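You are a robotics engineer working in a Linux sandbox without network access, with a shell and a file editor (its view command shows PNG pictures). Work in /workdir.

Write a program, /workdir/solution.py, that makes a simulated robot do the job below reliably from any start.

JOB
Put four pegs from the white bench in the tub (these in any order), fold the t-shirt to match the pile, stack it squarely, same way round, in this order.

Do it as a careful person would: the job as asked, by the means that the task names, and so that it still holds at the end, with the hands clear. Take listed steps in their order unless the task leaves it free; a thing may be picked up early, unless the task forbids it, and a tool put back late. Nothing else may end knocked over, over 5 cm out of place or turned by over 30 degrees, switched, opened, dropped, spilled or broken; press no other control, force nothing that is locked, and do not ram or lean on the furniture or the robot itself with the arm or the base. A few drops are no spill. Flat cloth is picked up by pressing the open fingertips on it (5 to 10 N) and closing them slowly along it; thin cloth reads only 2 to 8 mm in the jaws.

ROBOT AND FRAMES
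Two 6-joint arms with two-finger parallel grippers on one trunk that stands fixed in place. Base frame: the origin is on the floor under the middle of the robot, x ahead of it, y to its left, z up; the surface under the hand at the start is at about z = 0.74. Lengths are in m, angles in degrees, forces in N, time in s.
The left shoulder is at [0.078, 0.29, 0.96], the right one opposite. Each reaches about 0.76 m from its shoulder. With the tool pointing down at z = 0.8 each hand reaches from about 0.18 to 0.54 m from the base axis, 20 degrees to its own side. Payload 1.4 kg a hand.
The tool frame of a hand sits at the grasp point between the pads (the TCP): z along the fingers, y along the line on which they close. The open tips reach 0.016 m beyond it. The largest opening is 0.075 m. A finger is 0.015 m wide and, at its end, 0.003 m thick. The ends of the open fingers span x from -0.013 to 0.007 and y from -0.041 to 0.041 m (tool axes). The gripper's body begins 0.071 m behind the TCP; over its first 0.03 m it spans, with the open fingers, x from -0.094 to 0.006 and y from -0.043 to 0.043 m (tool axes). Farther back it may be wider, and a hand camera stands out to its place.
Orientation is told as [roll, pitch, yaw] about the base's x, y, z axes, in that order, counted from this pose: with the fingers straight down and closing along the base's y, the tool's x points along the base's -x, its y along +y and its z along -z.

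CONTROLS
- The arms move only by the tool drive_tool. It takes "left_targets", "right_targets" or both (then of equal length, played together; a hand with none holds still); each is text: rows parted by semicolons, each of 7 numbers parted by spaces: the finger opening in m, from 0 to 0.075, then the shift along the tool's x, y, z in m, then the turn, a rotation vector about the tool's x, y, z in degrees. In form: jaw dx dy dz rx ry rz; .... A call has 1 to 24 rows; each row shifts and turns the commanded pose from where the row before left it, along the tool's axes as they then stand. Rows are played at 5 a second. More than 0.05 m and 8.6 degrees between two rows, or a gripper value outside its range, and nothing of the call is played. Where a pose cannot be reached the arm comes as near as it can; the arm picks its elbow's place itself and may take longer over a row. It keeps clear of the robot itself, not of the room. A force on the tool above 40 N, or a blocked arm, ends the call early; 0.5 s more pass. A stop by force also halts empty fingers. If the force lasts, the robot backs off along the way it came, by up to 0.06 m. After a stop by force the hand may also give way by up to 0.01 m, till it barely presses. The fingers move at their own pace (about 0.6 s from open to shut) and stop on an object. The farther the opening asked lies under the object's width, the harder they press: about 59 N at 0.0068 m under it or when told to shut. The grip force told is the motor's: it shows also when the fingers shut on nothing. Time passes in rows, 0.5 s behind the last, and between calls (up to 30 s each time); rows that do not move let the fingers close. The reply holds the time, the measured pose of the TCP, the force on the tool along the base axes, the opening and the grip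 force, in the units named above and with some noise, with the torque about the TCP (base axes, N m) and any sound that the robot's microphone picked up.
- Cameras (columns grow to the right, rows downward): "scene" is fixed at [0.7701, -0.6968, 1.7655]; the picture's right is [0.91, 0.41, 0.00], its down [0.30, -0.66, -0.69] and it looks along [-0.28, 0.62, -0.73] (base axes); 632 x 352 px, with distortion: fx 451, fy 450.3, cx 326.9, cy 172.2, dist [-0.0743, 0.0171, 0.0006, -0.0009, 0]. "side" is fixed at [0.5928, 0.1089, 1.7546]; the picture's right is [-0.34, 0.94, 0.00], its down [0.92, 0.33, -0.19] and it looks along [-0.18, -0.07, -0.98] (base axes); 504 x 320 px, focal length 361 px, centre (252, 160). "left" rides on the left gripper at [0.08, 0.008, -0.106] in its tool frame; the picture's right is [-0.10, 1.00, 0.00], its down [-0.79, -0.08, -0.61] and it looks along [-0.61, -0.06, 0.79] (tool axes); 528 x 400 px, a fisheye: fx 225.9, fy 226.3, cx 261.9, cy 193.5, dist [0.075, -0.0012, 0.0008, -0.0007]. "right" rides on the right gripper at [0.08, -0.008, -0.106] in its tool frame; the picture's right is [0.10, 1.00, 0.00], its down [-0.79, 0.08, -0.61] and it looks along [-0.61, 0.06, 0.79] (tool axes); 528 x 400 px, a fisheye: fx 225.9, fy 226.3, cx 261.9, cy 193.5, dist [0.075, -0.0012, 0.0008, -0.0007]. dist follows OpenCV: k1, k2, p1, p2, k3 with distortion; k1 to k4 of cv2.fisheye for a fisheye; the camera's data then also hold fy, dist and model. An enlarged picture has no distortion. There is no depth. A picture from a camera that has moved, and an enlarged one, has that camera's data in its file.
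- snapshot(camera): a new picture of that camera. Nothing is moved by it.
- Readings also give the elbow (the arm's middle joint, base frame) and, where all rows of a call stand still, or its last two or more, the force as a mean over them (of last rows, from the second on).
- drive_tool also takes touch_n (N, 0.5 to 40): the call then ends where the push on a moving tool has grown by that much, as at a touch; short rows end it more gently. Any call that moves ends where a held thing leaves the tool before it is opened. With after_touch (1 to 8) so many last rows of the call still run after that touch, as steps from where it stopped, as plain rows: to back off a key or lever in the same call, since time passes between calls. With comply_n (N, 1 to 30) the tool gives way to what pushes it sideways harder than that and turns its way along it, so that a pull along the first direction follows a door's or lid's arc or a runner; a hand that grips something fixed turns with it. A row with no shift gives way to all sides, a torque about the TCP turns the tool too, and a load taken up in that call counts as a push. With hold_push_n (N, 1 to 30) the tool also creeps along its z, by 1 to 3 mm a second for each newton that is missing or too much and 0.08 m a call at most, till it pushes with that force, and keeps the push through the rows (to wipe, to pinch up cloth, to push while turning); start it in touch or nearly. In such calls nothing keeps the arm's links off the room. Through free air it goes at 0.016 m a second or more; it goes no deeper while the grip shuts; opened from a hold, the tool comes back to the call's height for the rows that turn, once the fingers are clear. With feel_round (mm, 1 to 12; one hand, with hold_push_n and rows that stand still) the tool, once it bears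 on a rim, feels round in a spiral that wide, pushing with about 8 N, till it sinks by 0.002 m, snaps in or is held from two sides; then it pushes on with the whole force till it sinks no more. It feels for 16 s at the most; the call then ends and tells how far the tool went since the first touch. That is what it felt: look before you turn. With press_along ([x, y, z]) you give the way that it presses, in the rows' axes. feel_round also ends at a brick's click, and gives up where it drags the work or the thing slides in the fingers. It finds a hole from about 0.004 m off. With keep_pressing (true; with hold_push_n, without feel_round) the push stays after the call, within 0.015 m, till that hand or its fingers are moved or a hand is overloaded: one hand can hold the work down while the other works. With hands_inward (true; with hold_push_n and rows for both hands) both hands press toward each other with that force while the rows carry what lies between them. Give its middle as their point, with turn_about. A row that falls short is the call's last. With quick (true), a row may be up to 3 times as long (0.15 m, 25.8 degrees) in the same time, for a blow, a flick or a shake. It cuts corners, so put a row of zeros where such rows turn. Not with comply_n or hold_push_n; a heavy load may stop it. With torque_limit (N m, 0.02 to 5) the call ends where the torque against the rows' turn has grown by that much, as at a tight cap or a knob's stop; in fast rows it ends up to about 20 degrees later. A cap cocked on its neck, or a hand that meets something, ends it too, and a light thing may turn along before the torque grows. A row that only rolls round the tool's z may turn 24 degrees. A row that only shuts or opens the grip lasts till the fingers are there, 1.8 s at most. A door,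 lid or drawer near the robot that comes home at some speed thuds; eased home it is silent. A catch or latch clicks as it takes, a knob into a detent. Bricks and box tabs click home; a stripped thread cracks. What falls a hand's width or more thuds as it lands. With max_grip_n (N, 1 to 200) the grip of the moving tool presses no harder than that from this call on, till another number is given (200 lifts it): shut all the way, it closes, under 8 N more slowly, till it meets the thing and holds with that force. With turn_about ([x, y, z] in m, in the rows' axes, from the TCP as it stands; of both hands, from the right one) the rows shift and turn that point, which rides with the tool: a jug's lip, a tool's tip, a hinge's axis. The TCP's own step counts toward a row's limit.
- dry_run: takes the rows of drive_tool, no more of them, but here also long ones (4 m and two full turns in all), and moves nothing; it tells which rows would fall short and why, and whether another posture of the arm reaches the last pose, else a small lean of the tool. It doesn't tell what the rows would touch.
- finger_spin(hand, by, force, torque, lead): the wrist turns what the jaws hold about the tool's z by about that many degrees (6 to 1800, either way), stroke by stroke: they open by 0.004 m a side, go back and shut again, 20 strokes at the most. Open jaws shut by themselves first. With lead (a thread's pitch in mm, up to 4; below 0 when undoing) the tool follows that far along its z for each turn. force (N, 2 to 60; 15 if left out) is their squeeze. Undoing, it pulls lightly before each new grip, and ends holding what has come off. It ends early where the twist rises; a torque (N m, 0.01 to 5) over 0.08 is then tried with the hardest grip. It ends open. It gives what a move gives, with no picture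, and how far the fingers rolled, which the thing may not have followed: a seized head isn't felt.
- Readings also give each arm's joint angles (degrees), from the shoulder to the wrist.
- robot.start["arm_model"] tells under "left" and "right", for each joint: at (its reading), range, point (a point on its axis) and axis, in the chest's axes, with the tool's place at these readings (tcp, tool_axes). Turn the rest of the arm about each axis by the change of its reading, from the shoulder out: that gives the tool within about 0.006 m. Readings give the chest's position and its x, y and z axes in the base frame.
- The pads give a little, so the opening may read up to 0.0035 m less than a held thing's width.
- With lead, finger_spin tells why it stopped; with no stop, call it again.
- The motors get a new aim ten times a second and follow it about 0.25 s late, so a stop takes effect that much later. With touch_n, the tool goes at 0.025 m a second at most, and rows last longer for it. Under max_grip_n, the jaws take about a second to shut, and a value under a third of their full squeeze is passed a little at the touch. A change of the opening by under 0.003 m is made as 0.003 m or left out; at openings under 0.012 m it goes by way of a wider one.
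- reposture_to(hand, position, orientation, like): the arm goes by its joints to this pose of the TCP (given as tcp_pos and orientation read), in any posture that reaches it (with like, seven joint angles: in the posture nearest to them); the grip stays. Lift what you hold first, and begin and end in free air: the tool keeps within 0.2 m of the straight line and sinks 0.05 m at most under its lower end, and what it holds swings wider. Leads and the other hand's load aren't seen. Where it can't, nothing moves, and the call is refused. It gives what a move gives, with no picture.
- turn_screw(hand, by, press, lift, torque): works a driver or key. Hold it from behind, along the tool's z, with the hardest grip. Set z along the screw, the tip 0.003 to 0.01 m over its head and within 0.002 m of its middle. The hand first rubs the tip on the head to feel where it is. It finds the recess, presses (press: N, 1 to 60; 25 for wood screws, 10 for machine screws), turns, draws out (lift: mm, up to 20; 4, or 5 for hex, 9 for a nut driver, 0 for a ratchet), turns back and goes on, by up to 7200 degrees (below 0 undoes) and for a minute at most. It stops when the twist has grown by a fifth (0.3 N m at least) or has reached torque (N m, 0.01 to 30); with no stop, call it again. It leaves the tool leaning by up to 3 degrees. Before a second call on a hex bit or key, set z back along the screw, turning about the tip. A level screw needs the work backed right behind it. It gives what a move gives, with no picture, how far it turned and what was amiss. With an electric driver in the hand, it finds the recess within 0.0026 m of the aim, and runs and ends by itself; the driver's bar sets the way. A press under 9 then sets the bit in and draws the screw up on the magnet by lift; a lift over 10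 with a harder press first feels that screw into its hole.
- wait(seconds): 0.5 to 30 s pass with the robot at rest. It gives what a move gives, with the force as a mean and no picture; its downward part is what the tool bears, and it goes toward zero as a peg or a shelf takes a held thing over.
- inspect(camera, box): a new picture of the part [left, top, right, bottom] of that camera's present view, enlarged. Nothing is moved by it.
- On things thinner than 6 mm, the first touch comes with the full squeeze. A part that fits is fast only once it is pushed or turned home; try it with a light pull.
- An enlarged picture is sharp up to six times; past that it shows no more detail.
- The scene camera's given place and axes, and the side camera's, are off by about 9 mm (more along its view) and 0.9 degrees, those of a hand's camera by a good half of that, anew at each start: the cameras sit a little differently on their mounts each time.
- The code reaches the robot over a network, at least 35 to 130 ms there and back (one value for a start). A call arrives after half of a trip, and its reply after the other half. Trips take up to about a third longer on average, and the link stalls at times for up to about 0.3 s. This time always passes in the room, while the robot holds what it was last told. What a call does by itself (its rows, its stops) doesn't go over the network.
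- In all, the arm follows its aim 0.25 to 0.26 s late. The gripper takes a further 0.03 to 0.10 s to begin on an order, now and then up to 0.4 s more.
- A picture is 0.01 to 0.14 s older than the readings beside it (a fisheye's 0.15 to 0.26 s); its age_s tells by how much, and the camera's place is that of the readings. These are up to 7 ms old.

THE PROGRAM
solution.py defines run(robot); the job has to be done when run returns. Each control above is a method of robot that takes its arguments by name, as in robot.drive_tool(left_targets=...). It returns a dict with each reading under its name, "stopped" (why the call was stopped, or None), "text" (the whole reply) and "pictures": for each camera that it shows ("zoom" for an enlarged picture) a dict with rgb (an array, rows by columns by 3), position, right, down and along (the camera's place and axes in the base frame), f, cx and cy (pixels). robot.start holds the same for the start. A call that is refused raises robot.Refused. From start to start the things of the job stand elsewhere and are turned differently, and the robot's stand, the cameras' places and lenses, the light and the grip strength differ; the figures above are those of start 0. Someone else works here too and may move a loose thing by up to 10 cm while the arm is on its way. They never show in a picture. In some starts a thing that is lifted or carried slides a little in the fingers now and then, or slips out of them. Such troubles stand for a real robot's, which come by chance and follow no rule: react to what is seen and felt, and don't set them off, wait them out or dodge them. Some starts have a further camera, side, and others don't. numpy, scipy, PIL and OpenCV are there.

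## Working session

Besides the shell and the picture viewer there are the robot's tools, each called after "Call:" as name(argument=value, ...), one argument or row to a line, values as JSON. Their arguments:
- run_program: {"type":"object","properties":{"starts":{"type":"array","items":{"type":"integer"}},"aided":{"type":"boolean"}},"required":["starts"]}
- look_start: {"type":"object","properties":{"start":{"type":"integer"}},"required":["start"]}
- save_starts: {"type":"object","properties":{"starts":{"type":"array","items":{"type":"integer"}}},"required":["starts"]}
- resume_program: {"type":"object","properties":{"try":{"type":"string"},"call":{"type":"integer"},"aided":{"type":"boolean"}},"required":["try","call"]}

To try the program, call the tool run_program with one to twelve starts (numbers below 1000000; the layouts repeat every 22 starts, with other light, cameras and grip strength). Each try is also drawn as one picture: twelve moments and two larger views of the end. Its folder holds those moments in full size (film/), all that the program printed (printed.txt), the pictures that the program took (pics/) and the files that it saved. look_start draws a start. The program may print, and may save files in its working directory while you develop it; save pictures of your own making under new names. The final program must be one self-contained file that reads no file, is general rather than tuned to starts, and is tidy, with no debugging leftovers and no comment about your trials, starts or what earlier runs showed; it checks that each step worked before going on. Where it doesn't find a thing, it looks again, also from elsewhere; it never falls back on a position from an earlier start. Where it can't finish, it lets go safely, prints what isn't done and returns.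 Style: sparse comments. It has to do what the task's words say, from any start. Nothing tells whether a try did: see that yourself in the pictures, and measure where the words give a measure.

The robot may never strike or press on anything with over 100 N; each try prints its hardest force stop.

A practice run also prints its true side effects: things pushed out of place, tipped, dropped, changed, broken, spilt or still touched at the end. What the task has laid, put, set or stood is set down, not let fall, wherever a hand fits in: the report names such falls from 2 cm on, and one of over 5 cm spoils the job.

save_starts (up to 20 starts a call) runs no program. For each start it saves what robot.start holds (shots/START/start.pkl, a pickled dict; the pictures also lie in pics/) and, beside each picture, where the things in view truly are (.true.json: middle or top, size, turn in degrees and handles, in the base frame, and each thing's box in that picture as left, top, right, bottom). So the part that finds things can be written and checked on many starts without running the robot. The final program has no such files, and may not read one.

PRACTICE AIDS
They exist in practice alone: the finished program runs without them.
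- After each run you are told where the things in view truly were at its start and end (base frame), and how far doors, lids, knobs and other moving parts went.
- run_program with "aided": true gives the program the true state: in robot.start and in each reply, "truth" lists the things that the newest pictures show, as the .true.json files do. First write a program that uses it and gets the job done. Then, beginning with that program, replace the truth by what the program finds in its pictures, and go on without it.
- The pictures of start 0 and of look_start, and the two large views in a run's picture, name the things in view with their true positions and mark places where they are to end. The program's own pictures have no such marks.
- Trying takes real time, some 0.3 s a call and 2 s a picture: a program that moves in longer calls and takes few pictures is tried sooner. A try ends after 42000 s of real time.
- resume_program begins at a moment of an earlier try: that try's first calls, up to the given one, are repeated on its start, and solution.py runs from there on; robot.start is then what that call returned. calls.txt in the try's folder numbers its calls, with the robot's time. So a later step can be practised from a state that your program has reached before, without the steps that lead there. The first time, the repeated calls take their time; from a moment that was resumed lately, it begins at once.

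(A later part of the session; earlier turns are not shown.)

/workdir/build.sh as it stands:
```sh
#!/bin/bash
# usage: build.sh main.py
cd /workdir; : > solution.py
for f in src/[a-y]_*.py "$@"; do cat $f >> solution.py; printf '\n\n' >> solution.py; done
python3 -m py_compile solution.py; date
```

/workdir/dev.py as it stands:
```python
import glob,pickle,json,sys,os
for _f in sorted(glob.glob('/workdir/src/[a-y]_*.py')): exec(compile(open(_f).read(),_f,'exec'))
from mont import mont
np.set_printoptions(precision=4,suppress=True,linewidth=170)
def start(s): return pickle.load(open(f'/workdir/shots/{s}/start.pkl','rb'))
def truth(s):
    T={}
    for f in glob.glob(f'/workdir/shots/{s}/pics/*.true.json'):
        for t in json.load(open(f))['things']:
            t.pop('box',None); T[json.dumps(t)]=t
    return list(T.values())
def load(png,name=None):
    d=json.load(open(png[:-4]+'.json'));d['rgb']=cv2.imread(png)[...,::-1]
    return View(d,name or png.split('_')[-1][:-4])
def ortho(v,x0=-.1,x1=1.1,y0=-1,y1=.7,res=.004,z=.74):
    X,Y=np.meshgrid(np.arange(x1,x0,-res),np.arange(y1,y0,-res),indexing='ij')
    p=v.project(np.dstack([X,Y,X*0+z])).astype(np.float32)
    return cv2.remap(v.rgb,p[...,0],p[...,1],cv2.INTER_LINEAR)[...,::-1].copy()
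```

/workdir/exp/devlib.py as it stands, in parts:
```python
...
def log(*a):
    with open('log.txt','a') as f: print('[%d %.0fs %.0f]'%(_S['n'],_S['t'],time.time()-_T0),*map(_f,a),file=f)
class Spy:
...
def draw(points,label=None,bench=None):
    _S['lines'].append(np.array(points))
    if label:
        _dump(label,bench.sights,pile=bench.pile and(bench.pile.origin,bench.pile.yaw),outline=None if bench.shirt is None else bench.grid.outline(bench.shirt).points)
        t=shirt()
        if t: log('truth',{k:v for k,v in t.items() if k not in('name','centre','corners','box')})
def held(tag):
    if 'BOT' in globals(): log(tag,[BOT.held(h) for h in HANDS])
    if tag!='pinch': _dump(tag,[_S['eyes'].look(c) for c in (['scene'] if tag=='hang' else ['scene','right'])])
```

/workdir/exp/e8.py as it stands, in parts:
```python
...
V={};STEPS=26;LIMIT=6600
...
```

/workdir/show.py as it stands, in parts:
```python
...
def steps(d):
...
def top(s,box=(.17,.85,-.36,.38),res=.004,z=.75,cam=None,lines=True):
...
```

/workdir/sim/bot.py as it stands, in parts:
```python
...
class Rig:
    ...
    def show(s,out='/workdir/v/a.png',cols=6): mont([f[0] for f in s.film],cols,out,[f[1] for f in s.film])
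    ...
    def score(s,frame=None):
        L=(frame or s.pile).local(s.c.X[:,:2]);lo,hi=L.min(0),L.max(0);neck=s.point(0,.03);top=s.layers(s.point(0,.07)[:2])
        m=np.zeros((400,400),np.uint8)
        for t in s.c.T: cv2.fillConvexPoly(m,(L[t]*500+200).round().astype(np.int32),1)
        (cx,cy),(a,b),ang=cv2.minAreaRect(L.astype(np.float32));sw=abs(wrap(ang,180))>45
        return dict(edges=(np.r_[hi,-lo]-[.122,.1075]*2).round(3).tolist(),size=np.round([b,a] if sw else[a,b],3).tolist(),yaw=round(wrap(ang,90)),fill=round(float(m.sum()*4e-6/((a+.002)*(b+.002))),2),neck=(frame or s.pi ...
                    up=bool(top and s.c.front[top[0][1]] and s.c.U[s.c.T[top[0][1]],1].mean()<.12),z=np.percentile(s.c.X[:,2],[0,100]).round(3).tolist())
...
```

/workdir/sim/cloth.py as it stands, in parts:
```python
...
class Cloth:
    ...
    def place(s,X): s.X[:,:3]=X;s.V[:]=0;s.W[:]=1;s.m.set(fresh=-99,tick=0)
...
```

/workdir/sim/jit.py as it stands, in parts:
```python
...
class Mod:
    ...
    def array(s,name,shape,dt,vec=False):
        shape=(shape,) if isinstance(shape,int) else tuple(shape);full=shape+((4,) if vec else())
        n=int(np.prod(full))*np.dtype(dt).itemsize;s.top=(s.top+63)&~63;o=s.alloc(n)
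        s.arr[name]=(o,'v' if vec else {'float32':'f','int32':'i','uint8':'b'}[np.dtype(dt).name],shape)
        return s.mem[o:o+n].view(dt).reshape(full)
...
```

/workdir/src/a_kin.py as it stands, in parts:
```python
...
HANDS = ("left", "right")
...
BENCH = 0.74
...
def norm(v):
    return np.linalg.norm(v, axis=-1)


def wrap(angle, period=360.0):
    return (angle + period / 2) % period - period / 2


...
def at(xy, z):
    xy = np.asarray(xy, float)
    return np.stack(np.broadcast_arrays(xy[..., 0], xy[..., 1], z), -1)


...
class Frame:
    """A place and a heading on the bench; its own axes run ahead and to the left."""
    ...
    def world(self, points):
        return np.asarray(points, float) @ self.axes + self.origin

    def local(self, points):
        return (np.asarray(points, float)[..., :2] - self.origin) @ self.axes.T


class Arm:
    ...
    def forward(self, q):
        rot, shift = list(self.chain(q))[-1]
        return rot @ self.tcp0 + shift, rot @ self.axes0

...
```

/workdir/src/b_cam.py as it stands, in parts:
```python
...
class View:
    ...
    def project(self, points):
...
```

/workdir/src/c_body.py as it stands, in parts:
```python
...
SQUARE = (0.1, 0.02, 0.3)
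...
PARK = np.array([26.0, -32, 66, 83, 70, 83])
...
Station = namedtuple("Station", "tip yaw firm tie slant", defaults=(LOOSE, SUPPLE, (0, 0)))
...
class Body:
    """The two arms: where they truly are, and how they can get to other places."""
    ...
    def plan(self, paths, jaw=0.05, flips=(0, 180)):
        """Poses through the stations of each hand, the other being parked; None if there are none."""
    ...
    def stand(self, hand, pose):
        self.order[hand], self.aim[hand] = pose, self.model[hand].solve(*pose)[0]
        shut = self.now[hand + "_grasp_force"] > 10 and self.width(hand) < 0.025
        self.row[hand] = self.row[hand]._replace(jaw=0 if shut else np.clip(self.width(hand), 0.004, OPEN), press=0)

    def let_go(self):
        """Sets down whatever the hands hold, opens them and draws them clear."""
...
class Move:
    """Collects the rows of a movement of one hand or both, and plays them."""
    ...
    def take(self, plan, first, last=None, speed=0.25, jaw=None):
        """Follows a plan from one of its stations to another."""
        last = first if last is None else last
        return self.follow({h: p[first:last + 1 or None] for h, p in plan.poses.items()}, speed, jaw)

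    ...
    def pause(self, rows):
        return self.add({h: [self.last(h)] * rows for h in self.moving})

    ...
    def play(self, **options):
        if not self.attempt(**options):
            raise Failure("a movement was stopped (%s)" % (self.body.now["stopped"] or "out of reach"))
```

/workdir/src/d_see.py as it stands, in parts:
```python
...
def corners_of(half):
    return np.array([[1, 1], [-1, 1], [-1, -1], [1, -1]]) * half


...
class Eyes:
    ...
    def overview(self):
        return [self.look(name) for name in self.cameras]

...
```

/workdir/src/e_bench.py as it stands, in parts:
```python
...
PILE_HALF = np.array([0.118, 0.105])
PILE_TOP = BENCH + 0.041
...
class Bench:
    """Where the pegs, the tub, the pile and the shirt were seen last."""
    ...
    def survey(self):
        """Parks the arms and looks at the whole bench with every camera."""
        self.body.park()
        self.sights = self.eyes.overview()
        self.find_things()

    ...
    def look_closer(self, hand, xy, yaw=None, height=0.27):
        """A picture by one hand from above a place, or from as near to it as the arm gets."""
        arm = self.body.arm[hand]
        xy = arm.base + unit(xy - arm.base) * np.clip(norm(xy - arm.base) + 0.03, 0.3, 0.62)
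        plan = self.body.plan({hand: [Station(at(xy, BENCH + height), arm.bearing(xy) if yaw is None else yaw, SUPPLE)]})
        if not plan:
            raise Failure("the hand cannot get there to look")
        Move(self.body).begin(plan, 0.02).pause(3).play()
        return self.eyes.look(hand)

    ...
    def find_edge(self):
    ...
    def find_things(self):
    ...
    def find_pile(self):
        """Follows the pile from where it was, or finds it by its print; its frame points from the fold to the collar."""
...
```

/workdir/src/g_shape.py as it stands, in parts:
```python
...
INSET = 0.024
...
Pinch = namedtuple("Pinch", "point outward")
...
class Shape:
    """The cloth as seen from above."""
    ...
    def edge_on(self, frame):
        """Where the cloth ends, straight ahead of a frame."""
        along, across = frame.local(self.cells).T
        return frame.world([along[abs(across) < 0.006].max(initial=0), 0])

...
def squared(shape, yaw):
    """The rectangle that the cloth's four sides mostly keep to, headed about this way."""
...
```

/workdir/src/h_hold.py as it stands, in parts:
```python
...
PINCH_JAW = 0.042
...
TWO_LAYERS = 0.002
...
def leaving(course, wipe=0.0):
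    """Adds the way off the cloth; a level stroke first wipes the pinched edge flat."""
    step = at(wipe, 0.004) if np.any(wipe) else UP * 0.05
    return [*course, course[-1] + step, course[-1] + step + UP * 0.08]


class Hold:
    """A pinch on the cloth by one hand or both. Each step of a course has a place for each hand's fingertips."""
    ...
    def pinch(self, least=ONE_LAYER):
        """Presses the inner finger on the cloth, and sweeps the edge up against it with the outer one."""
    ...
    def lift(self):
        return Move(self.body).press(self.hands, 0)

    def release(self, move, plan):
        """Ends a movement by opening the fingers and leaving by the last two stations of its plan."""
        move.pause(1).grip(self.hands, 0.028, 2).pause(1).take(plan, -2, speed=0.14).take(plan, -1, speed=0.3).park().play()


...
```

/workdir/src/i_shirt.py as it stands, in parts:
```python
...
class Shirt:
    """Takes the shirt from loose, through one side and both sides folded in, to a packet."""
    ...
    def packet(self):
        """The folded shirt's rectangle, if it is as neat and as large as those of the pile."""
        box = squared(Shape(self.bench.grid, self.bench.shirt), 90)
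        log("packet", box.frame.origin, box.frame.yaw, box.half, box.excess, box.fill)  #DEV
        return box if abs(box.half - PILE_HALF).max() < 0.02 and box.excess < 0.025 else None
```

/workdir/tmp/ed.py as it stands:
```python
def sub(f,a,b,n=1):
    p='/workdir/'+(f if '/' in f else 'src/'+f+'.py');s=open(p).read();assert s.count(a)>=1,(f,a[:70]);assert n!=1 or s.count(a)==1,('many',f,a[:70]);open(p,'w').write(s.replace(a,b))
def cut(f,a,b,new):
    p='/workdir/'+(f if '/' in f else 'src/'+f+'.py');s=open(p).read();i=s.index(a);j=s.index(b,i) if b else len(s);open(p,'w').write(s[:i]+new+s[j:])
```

View /workdir/v/a.png

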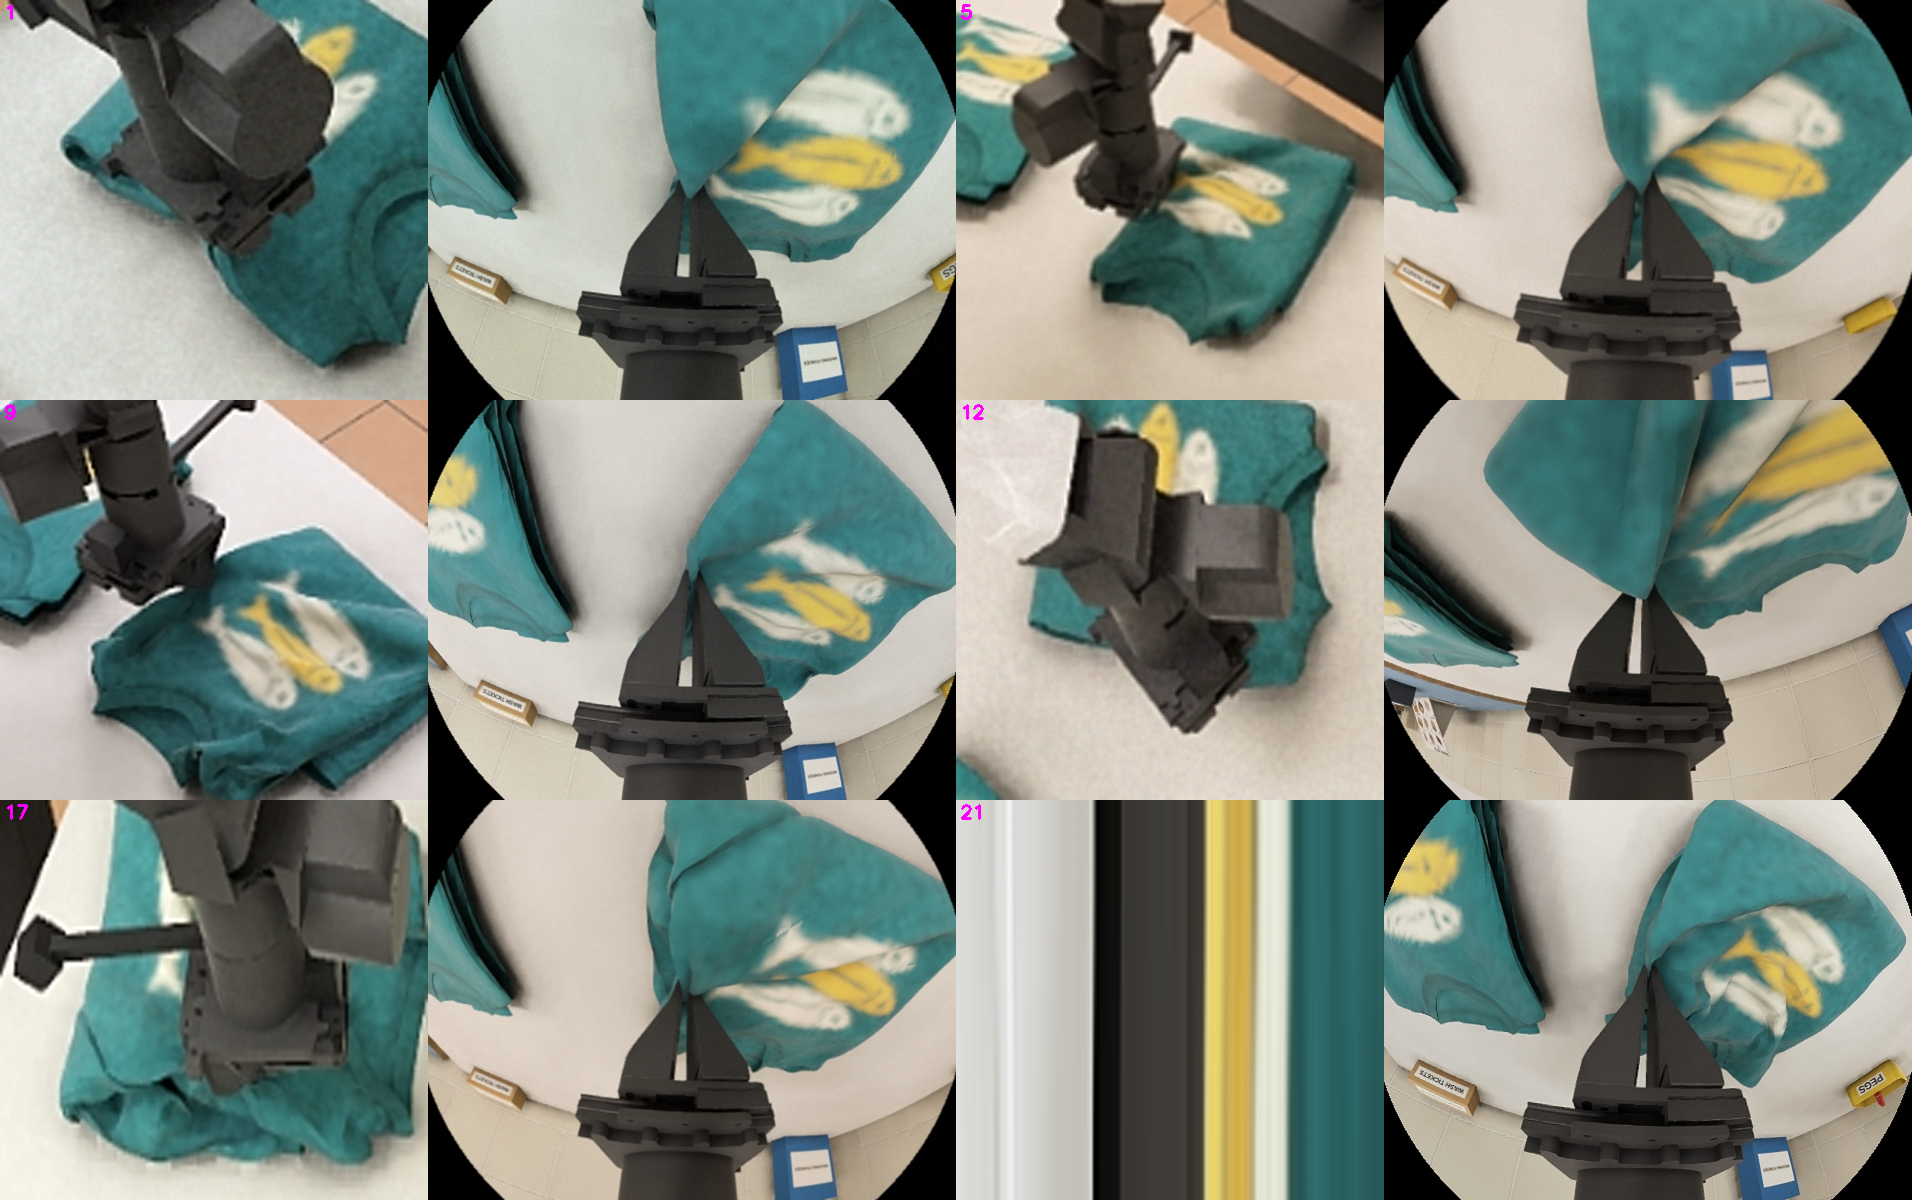

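```bash
cd /workdir; cp src/j_stack.py old/j_stack_S.py
cat > src/j_stack.py <<'EOF'
# ---------------------------------------------------------------- stacking

CARRYING = (0.15, 0.012, 0.15)


class Stack:
    """Carries the packet by the middle of its fold, and lays it on the pile from the collar end."""

    def __init__(self, bench):
        self.bench, self.body = bench, bench.body

    def load(self, packet):
        bench, frame, inset = self.bench, packet.frame, V.get("inset", 0.03)
        shape = Shape(bench.grid, bench.shirt)
        grip = shape.edge_on(Frame(frame.origin, frame.yaw + 180)) + inset * frame.axes[0]
        drop = Frame(grip, frame.yaw).local(shape.points)[:, 0].max()
        bench.sights.append(bench.look_closer("right", bench.pile.origin))
        bench.find_pile()
        pile = bench.pile
        log("pile", pile.origin, pile.yaw, bench.pile_fit, drop)  #DEV
        first, last = PILE_HALF[0] + 0.04, inset - PILE_HALF[0] - V.get("end", 0.0)
        lay = V.get("lay", [(first, drop - 0.02), (0.09, drop - 0.04), (0, 0.1), (-0.05, 0.05)]) + [(last, V.get("low", 0.018))]
        spin = wrap(pile.yaw - frame.yaw)
        course = [at(grip, BENCH + 0.06), at(grip + 0.04 * frame.axes[0], BENCH + 0.18), at(grip + 0.08 * frame.axes[0], BENCH + drop + 0.04),
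                  at(pile.world([first, 0.2]), PILE_TOP + drop + 0.02), at(pile.world([first, 0]), PILE_TOP + drop + 0.02)]
        course += [at(pile.world([along, 0]), PILE_TOP + up) for along, up in lay]
        course = leaving(np.array(course)[:, None], -V.get("swipe", 0.02) * pile.axes[0])
        hold = Hold(self.body, [Pinch(grip, frame.yaw + 180)], course, ["right"], np.r_[0, 0, 0, 0.7, np.ones(len(course) - 4)] * spin,
                    SQUARE, V.get("guide", CARRYING), jaw=PINCH_JAW + inset - INSET)
        log("carry", hold.plan and (hold.plan.cost, [p[1][:, 2] for p in hold.plan.poses["right"]]))  #DEV
        draw(frame.world(corners_of(packet.half))); draw(np.array(course)[:, 0], "tow", bench)  #DEV
        hold.pinch(TWO_LAYERS)
        bench.pile_covered = True
        hold.lift().take(hold.plan, 0, 1, speed=0.15).play(); held("carry")  #DEV
        Move(self.body).take(hold.plan, 2, speed=0.15).play(); held("carry")  #DEV
        Move(self.body).take(hold.plan, 3, 4, speed=0.3).pause(2).take(hold.plan, 5, 7, speed=V.get("tow", 0.15)).play(); held("carry")  #DEV
        Move(self.body).take(hold.plan, 8, -3, speed=V.get("tow", 0.15)).play(); held("carry")  #DEV
        hold.release(Move(self.body), hold.plan)
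EOF
cat > exp/e10.py <<'EOF'
def run(robot):
    robot=Spy(robot); b=Body(robot); B=Bench(b); S=Shirt(B); K=Stack(B); _S['eyes']=B.eyes; log('variant',V)
    if 'BOT' in globals():
        X=np.load('/workdir/tmp/pk_1_.npy').astype(float);X[:,0]+=.4-(X[:,0].max()+X[:,0].min())/2;BOT.c.place(X);B.survey();B.find_edge()
    else:
        errors,bias,eo,ey,po,py=STATE;B.eyes.cameras=['side','scene','left','right'];B.eyes.errors={k:np.array(v) for k,v in errors.items()};B.edge=Frame(eo,ey);B.pile=Frame(po,py)
        for h,x in zip(HANDS,bias): b.arm[h].bias=np.array(x);b.stand(h,b.model[h].forward(PARK))
        B.sights=B.eyes.overview();B.find_things()
    try: K.load(squared(Shape(B.grid,B.shirt),90))
    except Failure as e: log('FAIL',e); b.let_go()
    B.survey();B.sights.append(B.look_closer('right',B.pile.origin))
    draw(B.pile.world(corners_of(PILE_HALF)),'end',B);log('END',BOT.score() if 'BOT' in globals() else '')
EOF
cat > mkres.py <<'EOF'
# mkres.py <run dir> "<V dict>" [main]
import sys,pickle,os,numpy as np
m,e,b,eo,ey,po,py=pickle.load(open('runs/%s/state.pkl'%sys.argv[1],'rb'))
open('exp/res.py','w').write('STATE=%r\nV=%s\n'%(({(k[0],bool(k[1])):v.tolist() for k,v in e.items()},np.array(b).tolist(),eo.tolist(),ey,po.tolist(),py),sys.argv[2]))
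os.system('./build.sh exp/devlib.py %s exp/res.py'%(sys.argv[3:] or['exp/e10.py'])[0])
EOF
cd tmp; cat > e1.py <<'EOF'
from ed import *
sub('e_bench','np.clip(norm(xy - arm.base) + 0.03, 0.3, 0.62)','np.clip(0.6 * norm(xy - arm.base) + 0.11, 0.28, 0.55)')
sub('exp/devlib.py',"else ['scene','right'])","else ['scene','right','left','side'])")
EOF
python3 e1.py; cd ..; python3 mkres.py 020_start5 "{}"; export OPENBLAS_NUM_THREADS=1; cd sim; python3 go.py 14:0 12:1 pegs=False; cd ..; grep -h "carry\|END\|FAIL" tmp/w/14_0/log.txt tmp/w/12_1/log.txt | cut -c1-600
```

```text
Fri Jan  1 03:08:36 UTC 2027
14:0 Traceback (most recent call last):
  File "/workdir/sim/go.py", line 8, in one
    try: G['run'](b)
         ~~~~~~~~^^^
  File "/workdir/solution.py", line 1792, in run
    try: K.load(squared(Shape(B.grid,B.shirt),90))
         ~~~~~~^^^^^^^^^^^^^^^^^^^^^^^^^^^^^^^^^^^
  File "/workdir/solution.py", line 1730, in load
    hold.pinch(TWO_LAYERS)
    ~~~~~~~~~~^^^^^^^^^^^^
  File "/workdir/solution.py", line 1472, in pinch
    body, plan = self.body, self.approach
                            ^^^^^^^^^^^^^
AttributeError: 'Hold' object has no attribute 'approach'

12:1 t=17/2 pegs 0 tub 0.000 0 pile 0.024 [] 1 ['the fingers did not get hold of the clot']
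[7 5s 1] carry None
[7 5s 1] carry [39.6538, [array([ 0.465,  0.099, -0.88 ]), array([ 0.496,  0.105, -0.862]), array([ 0.55 ,  0.136, -0.824]), array([ 0.371,  0.634, -0.678]), array([ 0.996,  0.082, -0.019]), array([ 0.999,  0.04 , -0.007]), array([ 0.928,  0.006, -0.373]), array([ 0.678, -0.012, -0.735]), array([ 0.455, -0.008, -0.89 ]), array([ 0.305, -0.006, -0.952]), array([ 0.217, -0.004, -0.976]), array([ 0.177, -0.003, -0.984])]]
[8 10s 2] FAIL the fingers did not get hold of the cloth
[16 17s 2] END {'edges': [-0.013, 0.613, 0.021, -0.557], 'size': [0.212, 0.242], 'yaw': -15, 'fill': 0.0, 'neck': [0.017, 0.651], 'up': True, 'z': [0.741, 0.782]}
```

```bash
cd /workdir; export OPENBLAS_NUM_THREADS=1; cat > tmp/pl.py <<'EOF'
exec(open('dev.py').read())
def log(*a): pass
import glob
PILES={}
for f in sorted(glob.glob('runs/0*/state.pkl')):
    s=pickle.load(open(f,'rb'))
    if len(s)==7: PILES[int(f.split('start')[1].split('/')[0])%22]=(s[5],s[6])
class R: start=start(5)
b=Body(R)
if __name__=='__main__':
  print(b.arm['right'].range,b.arm['right'].shoulder,b.arm['right'].links,b.arm['right'].offset)
  for n,(o,y) in sorted(PILES.items()):
    pile=Frame(o,y);out=[]
    for first,tilt in((.158,.15),(.13,.15),(.13,.05),(.10,.15)):
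        path=[(first,.24),(first-.04,.2),(0,.1),(-.09,.02)]
        p=b.plan({'right':[Station(at(pile.world([u,0]),PILE_TOP+h),y+90,(.15,.012,tilt)) for u,h in path]},.004)
        if p: a=p.poses['right'][0][1];out.append('%5.1f lean %3.0f tilt %3.0f'%(p.cost,np.degrees(np.arccos(-a[2,2])),np.degrees(np.arcsin(a[2,0]))))
        else: out.append('%23s'%None)
    print('%2d'%n,o.round(3),'%3.0f'%y,'r %.2f'%norm(pile.world([.118,0])-b.arm['right'].base),out)
EOF
python3 - < tmp/pl.py; grep -n "def tool_axes" -A4 src/c_body.py
```

```text
[[-148.  173.]
 [ -88.  118.]
 [   2.  175.]
 [ -88.   88.]
 [   2.  178.]
 [-118.  118.]] [0.02   0.9599] [np.float64(0.2639597886042492), np.float64(0.2522519375545013), np.float64(0.07394683449215943)] [0.0439 0.     0.1663]
 0 [ 0.46  -0.581] -14 r 0.60 ['  5.0 lean  90 tilt -88', '  4.2 lean  86 tilt -86', '  2.8 lean  60 tilt  55', '  2.9 lean  79 tilt  79']
 1 [ 0.463 -0.505]  11 r 0.55 ['  2.0 lean  71 tilt -71', '  1.5 lean  63 tilt -63', '  1.3 lean  52 tilt -51', '  1.1 lean  54 tilt -54']
 2 [ 0.536 -0.454]  18 r 0.60 ['  2.9 lean  84 tilt -84', '  2.4 lean  77 tilt -77', '  2.1 lean  68 tilt -66', '  1.8 lean  69 tilt -69']
 4 [ 0.529 -0.52 ]   3 r 0.62 ['  5.6 lean  91 tilt -88', '  3.4 lean  89 tilt -89', '  3.1 lean  82 tilt -79', '  2.8 lean  84 tilt -84']
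 5 [ 0.413 -0.607]  17 r 0.54 ['  1.0 lean  53 tilt -53', '  0.8 lean  47 tilt -47', '  0.8 lean  44 tilt -44', '  0.6 lean  41 tilt -41']
 6 [ 0.438 -0.449]  14 r 0.51 ['  1.3 lean  48 tilt  48', '  1.0 lean  39 tilt  39', '  0.8 lean  41 tilt -40', '  0.7 lean  43 tilt -43']
 7 [ 0.37  -0.573] -15 r 0.52 ['  2.0 lean  64 tilt  64', '  1.3 lean  52 tilt  52', '  0.8 lean  34 tilt  32', '  0.8 lean  42 tilt  42']
 8 [ 0.358 -0.63 ] -32 r 0.56 ['  6.3 lean  85 tilt -84', '  4.3 lean  81 tilt  81', '  2.2 lean  45 tilt  40', '  3.0 lean  66 tilt  65']
 9 [ 0.49  -0.597]  14 r 0.61 ['  2.2 lean  75 tilt -75', '  1.8 lean  68 tilt -68', '  1.6 lean  62 tilt -62', '  1.4 lean  61 tilt -61']
10 [ 0.475 -0.555]  32 r 0.55 ['  1.0 lean  52 tilt -52', '  0.8 lean  46 tilt -46', '  0.8 lean  44 tilt -44', '  0.6 lean  41 tilt -41']
11 [ 0.47  -0.605]  -2 r 0.61 ['  3.2 lean  89 tilt -89', '  2.7 lean  82 tilt -82', '  2.4 lean  71 tilt -69', '  2.1 lean  74 tilt -74']
12 [ 0.506 -0.425] -25 r 0.58 [' 11.6 lean  88 tilt -85', '  9.4 lean  85 tilt -83', '  3.9 lean  47 tilt  35', '  6.8 lean  81 tilt  80']
14 [ 0.475 -0.633] -17 r 0.64 [' 47.3 lean  56 tilt  39', '  6.7 lean  90 tilt -87', '  4.0 lean  91 tilt -82', '  4.0 lean  88 tilt -87']
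15 [ 0.576 -0.495] -14 r 0.67 [' 86.6 lean  60 tilt  34', ' 58.7 lean  59 tilt  41', '  9.4 lean  85 tilt -63', ' 36.2 lean  61 tilt  50']
16 [ 0.391 -0.53 ]  11 r 0.49 ['  0.9 lean  49 tilt -49', '  0.6 lean  41 tilt -41', '  0.6 lean  36 tilt -35', '  0.4 lean  34 tilt -34']
17 [ 0.431 -0.576]  10 r 0.55 ['  1.5 lean  63 tilt -63', '  1.2 lean  56 tilt -56', '  1.0 lean  49 tilt -49', '  0.8 lean  48 tilt -48']
19 [ 0.471 -0.514]   6 r 0.57 ['  2.5 lean  80 tilt -80', '  1.7 lean  59 tilt  59', '  1.3 lean  47 tilt  45', '  1.2 lean  47 tilt  47']
20 [ 0.496 -0.474]  17 r 0.57 ['  2.2 lean  74 tilt -74', '  1.7 lean  66 tilt -66', '  1.4 lean  56 tilt -55', '  1.3 lean  57 tilt -57']
21 [ 0.469 -0.424]  20 r 0.53 ['  1.7 lean  66 tilt -66', '  1.3 lean  57 tilt -57', '  1.0 lean  46 tilt -45', '  0.9 lean  48 tilt -48']
21:def tool_axes(angles):
22-    yaw, lean, tilt = np.moveaxis(np.asarray(angles, float), -1, 0)
23-    return turn(UP * yaw[..., None]) @ turn(np.stack([tilt, -lean, 0 * yaw], -1)) @ DOWNWARD
24-
25-
```

```bash
cd /workdir; export OPENBLAS_NUM_THREADS=1; sed -i 's/(.15,.012,tilt)/(.15,tilt,.012)/' tmp/pl.py; python3 - < tmp/pl.py | tail -19; sed -i 's/CARRYING = (0.15, 0.012, 0.15)/CARRYING = (0.15, 0.15, 0.012)/' src/j_stack.py; python3 mkres.py 020_start5 "{}"; cd sim; python3 go.py 14:0 11:1 pegs=False; cd ..; grep -h "carry\|END\|FAIL" tmp/w/14_0/log.txt tmp/w/11_1/log.txt | cut -c1-600
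```

```text
 0 [ 0.46  -0.581] -14 r 0.60 ['  0.8 lean  44 tilt   0', '  0.6 lean  39 tilt   0', '  0.6 lean  38 tilt   1', '  0.4 lean  33 tilt   0']
 1 [ 0.463 -0.505]  11 r 0.55 ['  0.8 lean  45 tilt  -0', '  0.6 lean  41 tilt  -0', '  0.6 lean  40 tilt  -2', '  0.5 lean  37 tilt  -0']
 2 [ 0.536 -0.454]  18 r 0.60 ['  1.2 lean  56 tilt  -0', '  1.0 lean  51 tilt  -0', '  1.0 lean  50 tilt  -3', '  0.8 lean  46 tilt  -0']
 4 [ 0.529 -0.52 ]   3 r 0.62 ['  1.3 lean  59 tilt  -0', '  1.1 lean  53 tilt  -0', '  1.1 lean  52 tilt  -2', '  0.9 lean  48 tilt  -0']
 5 [ 0.413 -0.607]  17 r 0.54 ['  1.1 lean  53 tilt  -1', '  1.0 lean  50 tilt  -1', '  0.9 lean  46 tilt  -4', '  0.8 lean  47 tilt  -1']
 6 [ 0.438 -0.449]  14 r 0.51 ['  0.4 lean  34 tilt  -0', '  0.3 lean  30 tilt  -0', '  0.3 lean  30 tilt  -2', '  0.2 lean  25 tilt  -0']
 7 [ 0.37  -0.573] -15 r 0.52 ['  0.5 lean  35 tilt  -0', '  0.3 lean  31 tilt  -0', '  0.3 lean  31 tilt  -1', '  0.3 lean  27 tilt  -0']
 8 [ 0.358 -0.63 ] -32 r 0.56 ['  0.5 lean  35 tilt   0', '  0.4 lean  32 tilt   0', '  0.4 lean  31 tilt   1', '  0.3 lean  26 tilt   0']
 9 [ 0.49  -0.597]  14 r 0.61 ['  1.7 lean  66 tilt  -0', '  1.5 lean  61 tilt  -0', '  1.4 lean  58 tilt  -4', '  1.3 lean  57 tilt  -0']
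10 [ 0.475 -0.555]  32 r 0.55 ['  1.5 lean  61 tilt  -1', '  1.4 lean  59 tilt  -1', '  1.2 lean  52 tilt  -5', '  1.3 lean  57 tilt  -1']
11 [ 0.47  -0.605]  -2 r 0.61 ['  1.3 lean  58 tilt  -0', '  1.1 lean  53 tilt  -0', '  1.1 lean  52 tilt  -3', '  0.9 lean  48 tilt  -0']
12 [ 0.506 -0.425] -25 r 0.58 ['  0.6 lean  41 tilt   0', '  0.4 lean  35 tilt   0', '  0.4 lean  35 tilt   0', '  0.3 lean  30 tilt   0']
14 [ 0.475 -0.633] -17 r 0.64 ['  1.1 lean  53 tilt   0', '  0.9 lean  47 tilt   0', '  0.9 lean  47 tilt   1', '  0.7 lean  40 tilt   0']
15 [ 0.576 -0.495] -14 r 0.67 ['  1.4 lean  60 tilt   0', '  1.1 lean  53 tilt   0', '  1.1 lean  53 tilt   0', '  0.8 lean  47 tilt   0']
16 [ 0.391 -0.53 ]  11 r 0.49 ['  0.5 lean  35 tilt  -0', '  0.4 lean  31 tilt  -0', '  0.3 lean  30 tilt  -2', '  0.3 lean  27 tilt  -0']
17 [ 0.431 -0.576]  10 r 0.55 ['  0.9 lean  49 tilt  -0', '  0.8 lean  45 tilt  -0', '  0.7 lean  43 tilt  -3', '  0.6 lean  41 tilt  -0']
19 [ 0.471 -0.514]   6 r 0.57 ['  0.8 lean  47 tilt  -0', '  0.7 lean  42 tilt  -0', '  0.6 lean  41 tilt  -2', '  0.5 lean  37 tilt  -0']
20 [ 0.496 -0.474]  17 r 0.57 ['  0.9 lean  49 tilt  -0', '  0.7 lean  45 tilt  -0', '  0.7 lean  43 tilt  -3', '  0.6 lean  40 tilt  -0']
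21 [ 0.469 -0.424]  20 r 0.53 ['  0.6 lean  40 tilt  -0', '  0.5 lean  35 tilt  -0', '  0.4 lean  34 tilt  -2', '  0.3 lean  30 tilt  -0']
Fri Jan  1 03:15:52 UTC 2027
14:0 t=18/2 pegs 0 tub 0.000 0 pile 0.019 [] 1 ['the fingers did not get hold of the clot']
11:1 t=18/2 pegs 0 tub 0.000 0 pile 0.033 [] 1 ['the fingers did not get hold of the clot']
[7 5s 1] carry [15.3454, [array([ 0.041, -0.811, -0.584]), array([-0.023, -0.858, -0.513]), array([ 0.04 , -0.811, -0.584]), array([ 0.136,  0.604, -0.785]), array([ 0.254,  0.814, -0.522]), array([ 0.239,  0.781, -0.577]), array([ 0.191,  0.633, -0.75 ]), array([ 0.124,  0.421, -0.899]), array([ 0.081,  0.274, -0.958]), array([ 0.054,  0.182, -0.982]), array([ 0.039,  0.131, -0.991]), array([ 0.032,  0.108, -0.994])]]
[8 10s 1] FAIL the fingers did not get hold of the cloth
[16 18s 2] END {'edges': [0.099, 0.78, -0.089, -0.723], 'size': [0.212, 0.242], 'yaw': -16, 'fill': 0.0, 'neck': [0.129, 0.817], 'up': True, 'z': [0.741, 0.782]}
[7 5s 1] carry [11.0508, [array([-0.055, -0.552, -0.832]), array([-0.093, -0.696, -0.712]), array([-0.019, -0.672, -0.74 ]), array([ 0.05 ,  0.604, -0.796]), array([ 0.042,  0.911, -0.411]), array([ 0.031,  0.89 , -0.454]), array([ 0.019,  0.744, -0.667]), array([ 0.007,  0.506, -0.862]), array([ 0.004,  0.332, -0.943]), array([ 0.003,  0.225, -0.974]), array([ 0.002,  0.17 , -0.985]), array([ 0.003,  0.154, -0.988])]]
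[8 10s 1] FAIL the fingers did not get hold of the cloth
[16 18s 2] END {'edges': [-0.193, 0.716, 0.178, -0.679], 'size': [0.212, 0.242], 'yaw': 6, 'fill': 0.0, 'neck': [-0.179, 0.766], 'up': True, 'z': [0.741, 0.782]}
```

```bash
cd /workdir; export OPENBLAS_NUM_THREADS=1; sed -i 's/BOT.c.place(X);B.survey()/BOT.c.place(X);B.pile=Frame(BOT.pile.origin,BOT.pile.yaw);B.survey()/' exp/e10.py; python3 mkres.py 020_start5 "{}"; cd sim; python3 go.py 14:0 11:1 pegs=False; cd ..; grep -h "carry\|END\|FAIL" tmp/w/14_0/log.txt tmp/w/11_1/log.txt | cut -c1-200; sed -n 192,201p runs/020_start5/calls.txt; tail -3 solution.py | cut -c1-300
```

```text
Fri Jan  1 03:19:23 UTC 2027
14:0 t=28/15 pegs 0 tub 0.000 0 pile 0.000 [] 0 []
11:1 t=28/15 pegs 0 tub 0.000 0 pile 0.000 [] 0 []
[7 5s 1] carry [4.1775, [array([ 0.008,  0.185, -0.983]), array([ 0.017,  0.402, -0.916]), array([ 0.029,  0.624, -0.781]), array([ 0.653,  0.442, -0.614]), array([ 0.927,  0.162, -0.337]), array([ 0.
[9 12s 4] carry [None, array([-0.006,  0.189])]
[14 14s 6] carry [None, array([-0.006,  0.189])]
[19 19s 11] carry [None, array([-0.006,  0.189])]
[24 21s 13] carry [None, array([-0.006,  0.189])]
[35 28s 15] END {'edges': [0.027, 0.038, -0.043, 0.015], 'size': [0.228, 0.268], 'yaw': 0, 'fill': 0.73, 'neck': [0.083, 0.018], 'up': True, 'z': [0.741, 0.832]}
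[7 5s 1] carry [2.8799, [array([ 0.007,  0.182, -0.983]), array([ 0.016,  0.393, -0.919]), array([ 0.027,  0.617, -0.787]), array([ 0.761,  0.271, -0.59 ]), array([ 0.842, -0.133, -0.522]), array([ 0.
[9 12s 5] carry [None, array([-0.007,  0.189])]
[14 13s 6] carry [None, array([-0.007,  0.189])]
[19 19s 11] carry [None, array([-0.007,  0.189])]
[24 21s 13] carry [None, array([-0.007,  0.189])]
[35 28s 15] END {'edges': [0.043, 0.03, -0.036, 0.013], 'size': [0.232, 0.272], 'yaw': 12, 'fill': 0.7, 'neck': [0.095, 0.032], 'up': True, 'z': [0.741, 0.824]}
192 312.5 s drive_tool
193 315.7 s drive_tool
194 320.7 s drive_tool
195 324.9 s drive_tool
196 324.9 s snapshot
197 325.0 s snapshot
198 325.1 s snapshot
199 325.2 s snapshot
200 328.2 s drive_tool
201 328.3 s snapshot
V={}
```

Call:
resume_program(
  try="020_start5",
  call=199,
)

```text
start 5: the program ran to its end; ended at 352 s after 34 calls; force stops 0; side effects: none; picture: runs/021_start5/film.png
truly, at the start (base frame, m): peg middle [0.22, 0.295, 0.748], turned 170.0 degrees; peg tub top [0.354, 0.179, 0.744], turned 111.0 degrees; peg middle [0.492, 0.023, 0.748], turned 175.0 degrees; peg middle [0.627, 0.074, 0.748], turned -61.0 degrees; peg middle [0.709, -0.144, 0.748], turned -122.0 degrees; teal t-shirt middle [0.353, -0.231, 0.77], its own corners (two of the hem, then the upper outer ends) [[0.272, -0.234, 0.742], [0.35, -0.262, 0.745], [0.365, -0.317, 0.741], [0.274, -0.162, 0.741]], the middle of its top edge [0.454, -0.227, 0.749], 17% lying open; tub middle [0.354, 0.179, 0.765], turned 111.0 degrees
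truly, at the end (base frame, m): peg middle [0.515, 0.363, 0.752], turned 95.0 degrees; peg tub top [0.483, 0.371, 0.744], turned 179.0 degrees; peg middle [0.469, 0.361, 0.752], turned 87.0 degrees; peg middle [0.493, 0.378, 0.752], turned -93.0 degrees; peg middle [0.496, 0.373, 0.768], turned -9.0 degrees; teal t-shirt middle [0.433, -0.605, 0.8], its own corners (two of the hem, then the upper outer ends) [[0.516, -0.557, 0.778], [0.459, -0.627, 0.786], [0.489, -0.569, 0.797], [0.497, -0.463, 0.746]], the middle of its top edge [0.534, -0.617, 0.78], 25% lying open; folded teal t-shirt middle [0.4, -0.606, 0.771], turned -71.0 degrees; folded teal t-shirt middle [0.402, -0.609, 0.75], turned -74.0 degrees
```

```bash
cd /workdir; export OPENBLAS_NUM_THREADS=1; cut -c1-250 runs/021_start5/log.txt; cat > rv.py <<'EOF'
# rv.py <run dir>: held pictures + end views
exec(open('/workdir/show.py').read().split("if __name__")[0])
A=steps(sys.argv[1]);rows=[]
def crop(v,c,r=.19,n=300):
    p=v.project(np.array(c));k=int(r*v.focal[0]/norm(v.pos-c));im=np.pad(v.rgb,((400,400),(400,400),(0,0)));p=np.clip(p,-100,700).astype(int)+400;k=min(k,200)
    return cv2.resize(im[p[1]-k:p[1]+k,p[0]-k:p[0]+k,::-1],(n,n),interpolation=cv2.INTER_CUBIC)
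for s in A:
    if 'pile' in s: continue
    S={v.name:v for v in s['sights']};r=S['right'];c=r.pos+r.axes[:,2]*.14;c[2]=max(c[2]-.08,.77)
    rows.append(np.vstack([crop(S['scene'],c),crop(S['side'],c),crop(S['left'],c),cv2.resize(r.rgb[:,64:464,::-1],(300,300))]))
s=A[-1];c=s['pile'][0];box=(c[0]-.18,c[0]+.18,c[1]-.18,c[1]+.18);s['lines']=[]
V=s['sights'];rows.append(np.vstack([top(dict(s,sights=[v]),box,.0012,.79,v.name)[:300,:300] for v in (V[0],V[1],V[-1])]+[crop(V[1],at(c,.78))]))
cv2.imwrite('/workdir/v/a.png',np.hstack(rows))
EOF
python3 rv.py runs/021_start5
```

```text
[0 0s 2794] variant {}
[4 0s 2800] seen [['tub', array([0.482, 0.373]), 0], ['pile', array([ 0.406, -0.607]), 17]] 0.8198
[6 329s 2809] pile [ 0.397 -0.616] 15.8014 0.8315 0.2286
[6 329s 2809] carry [2.15, [array([-0.009,  0.131, -0.991]), array([-0.02 ,  0.298, -0.954]), array([-0.025,  0.518, -0.855]), array([ 0.467,  0.378, -0.8  ]), array([ 0.764,  0.19 , -0.616]), array([ 0.714,  0.184, -0.676]), array([ 0.556,  0.145, -
[7 334s 2882] pinched [[0.3892, -0.0259, 0.743]] [0.0042] [8.4]
[32 348s 3246] seen [['tub', array([0.482, 0.374]), -180], ['pile', array([ 0.397, -0.616]), 16]] 0.8315
[34 351s 3257] END 
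```

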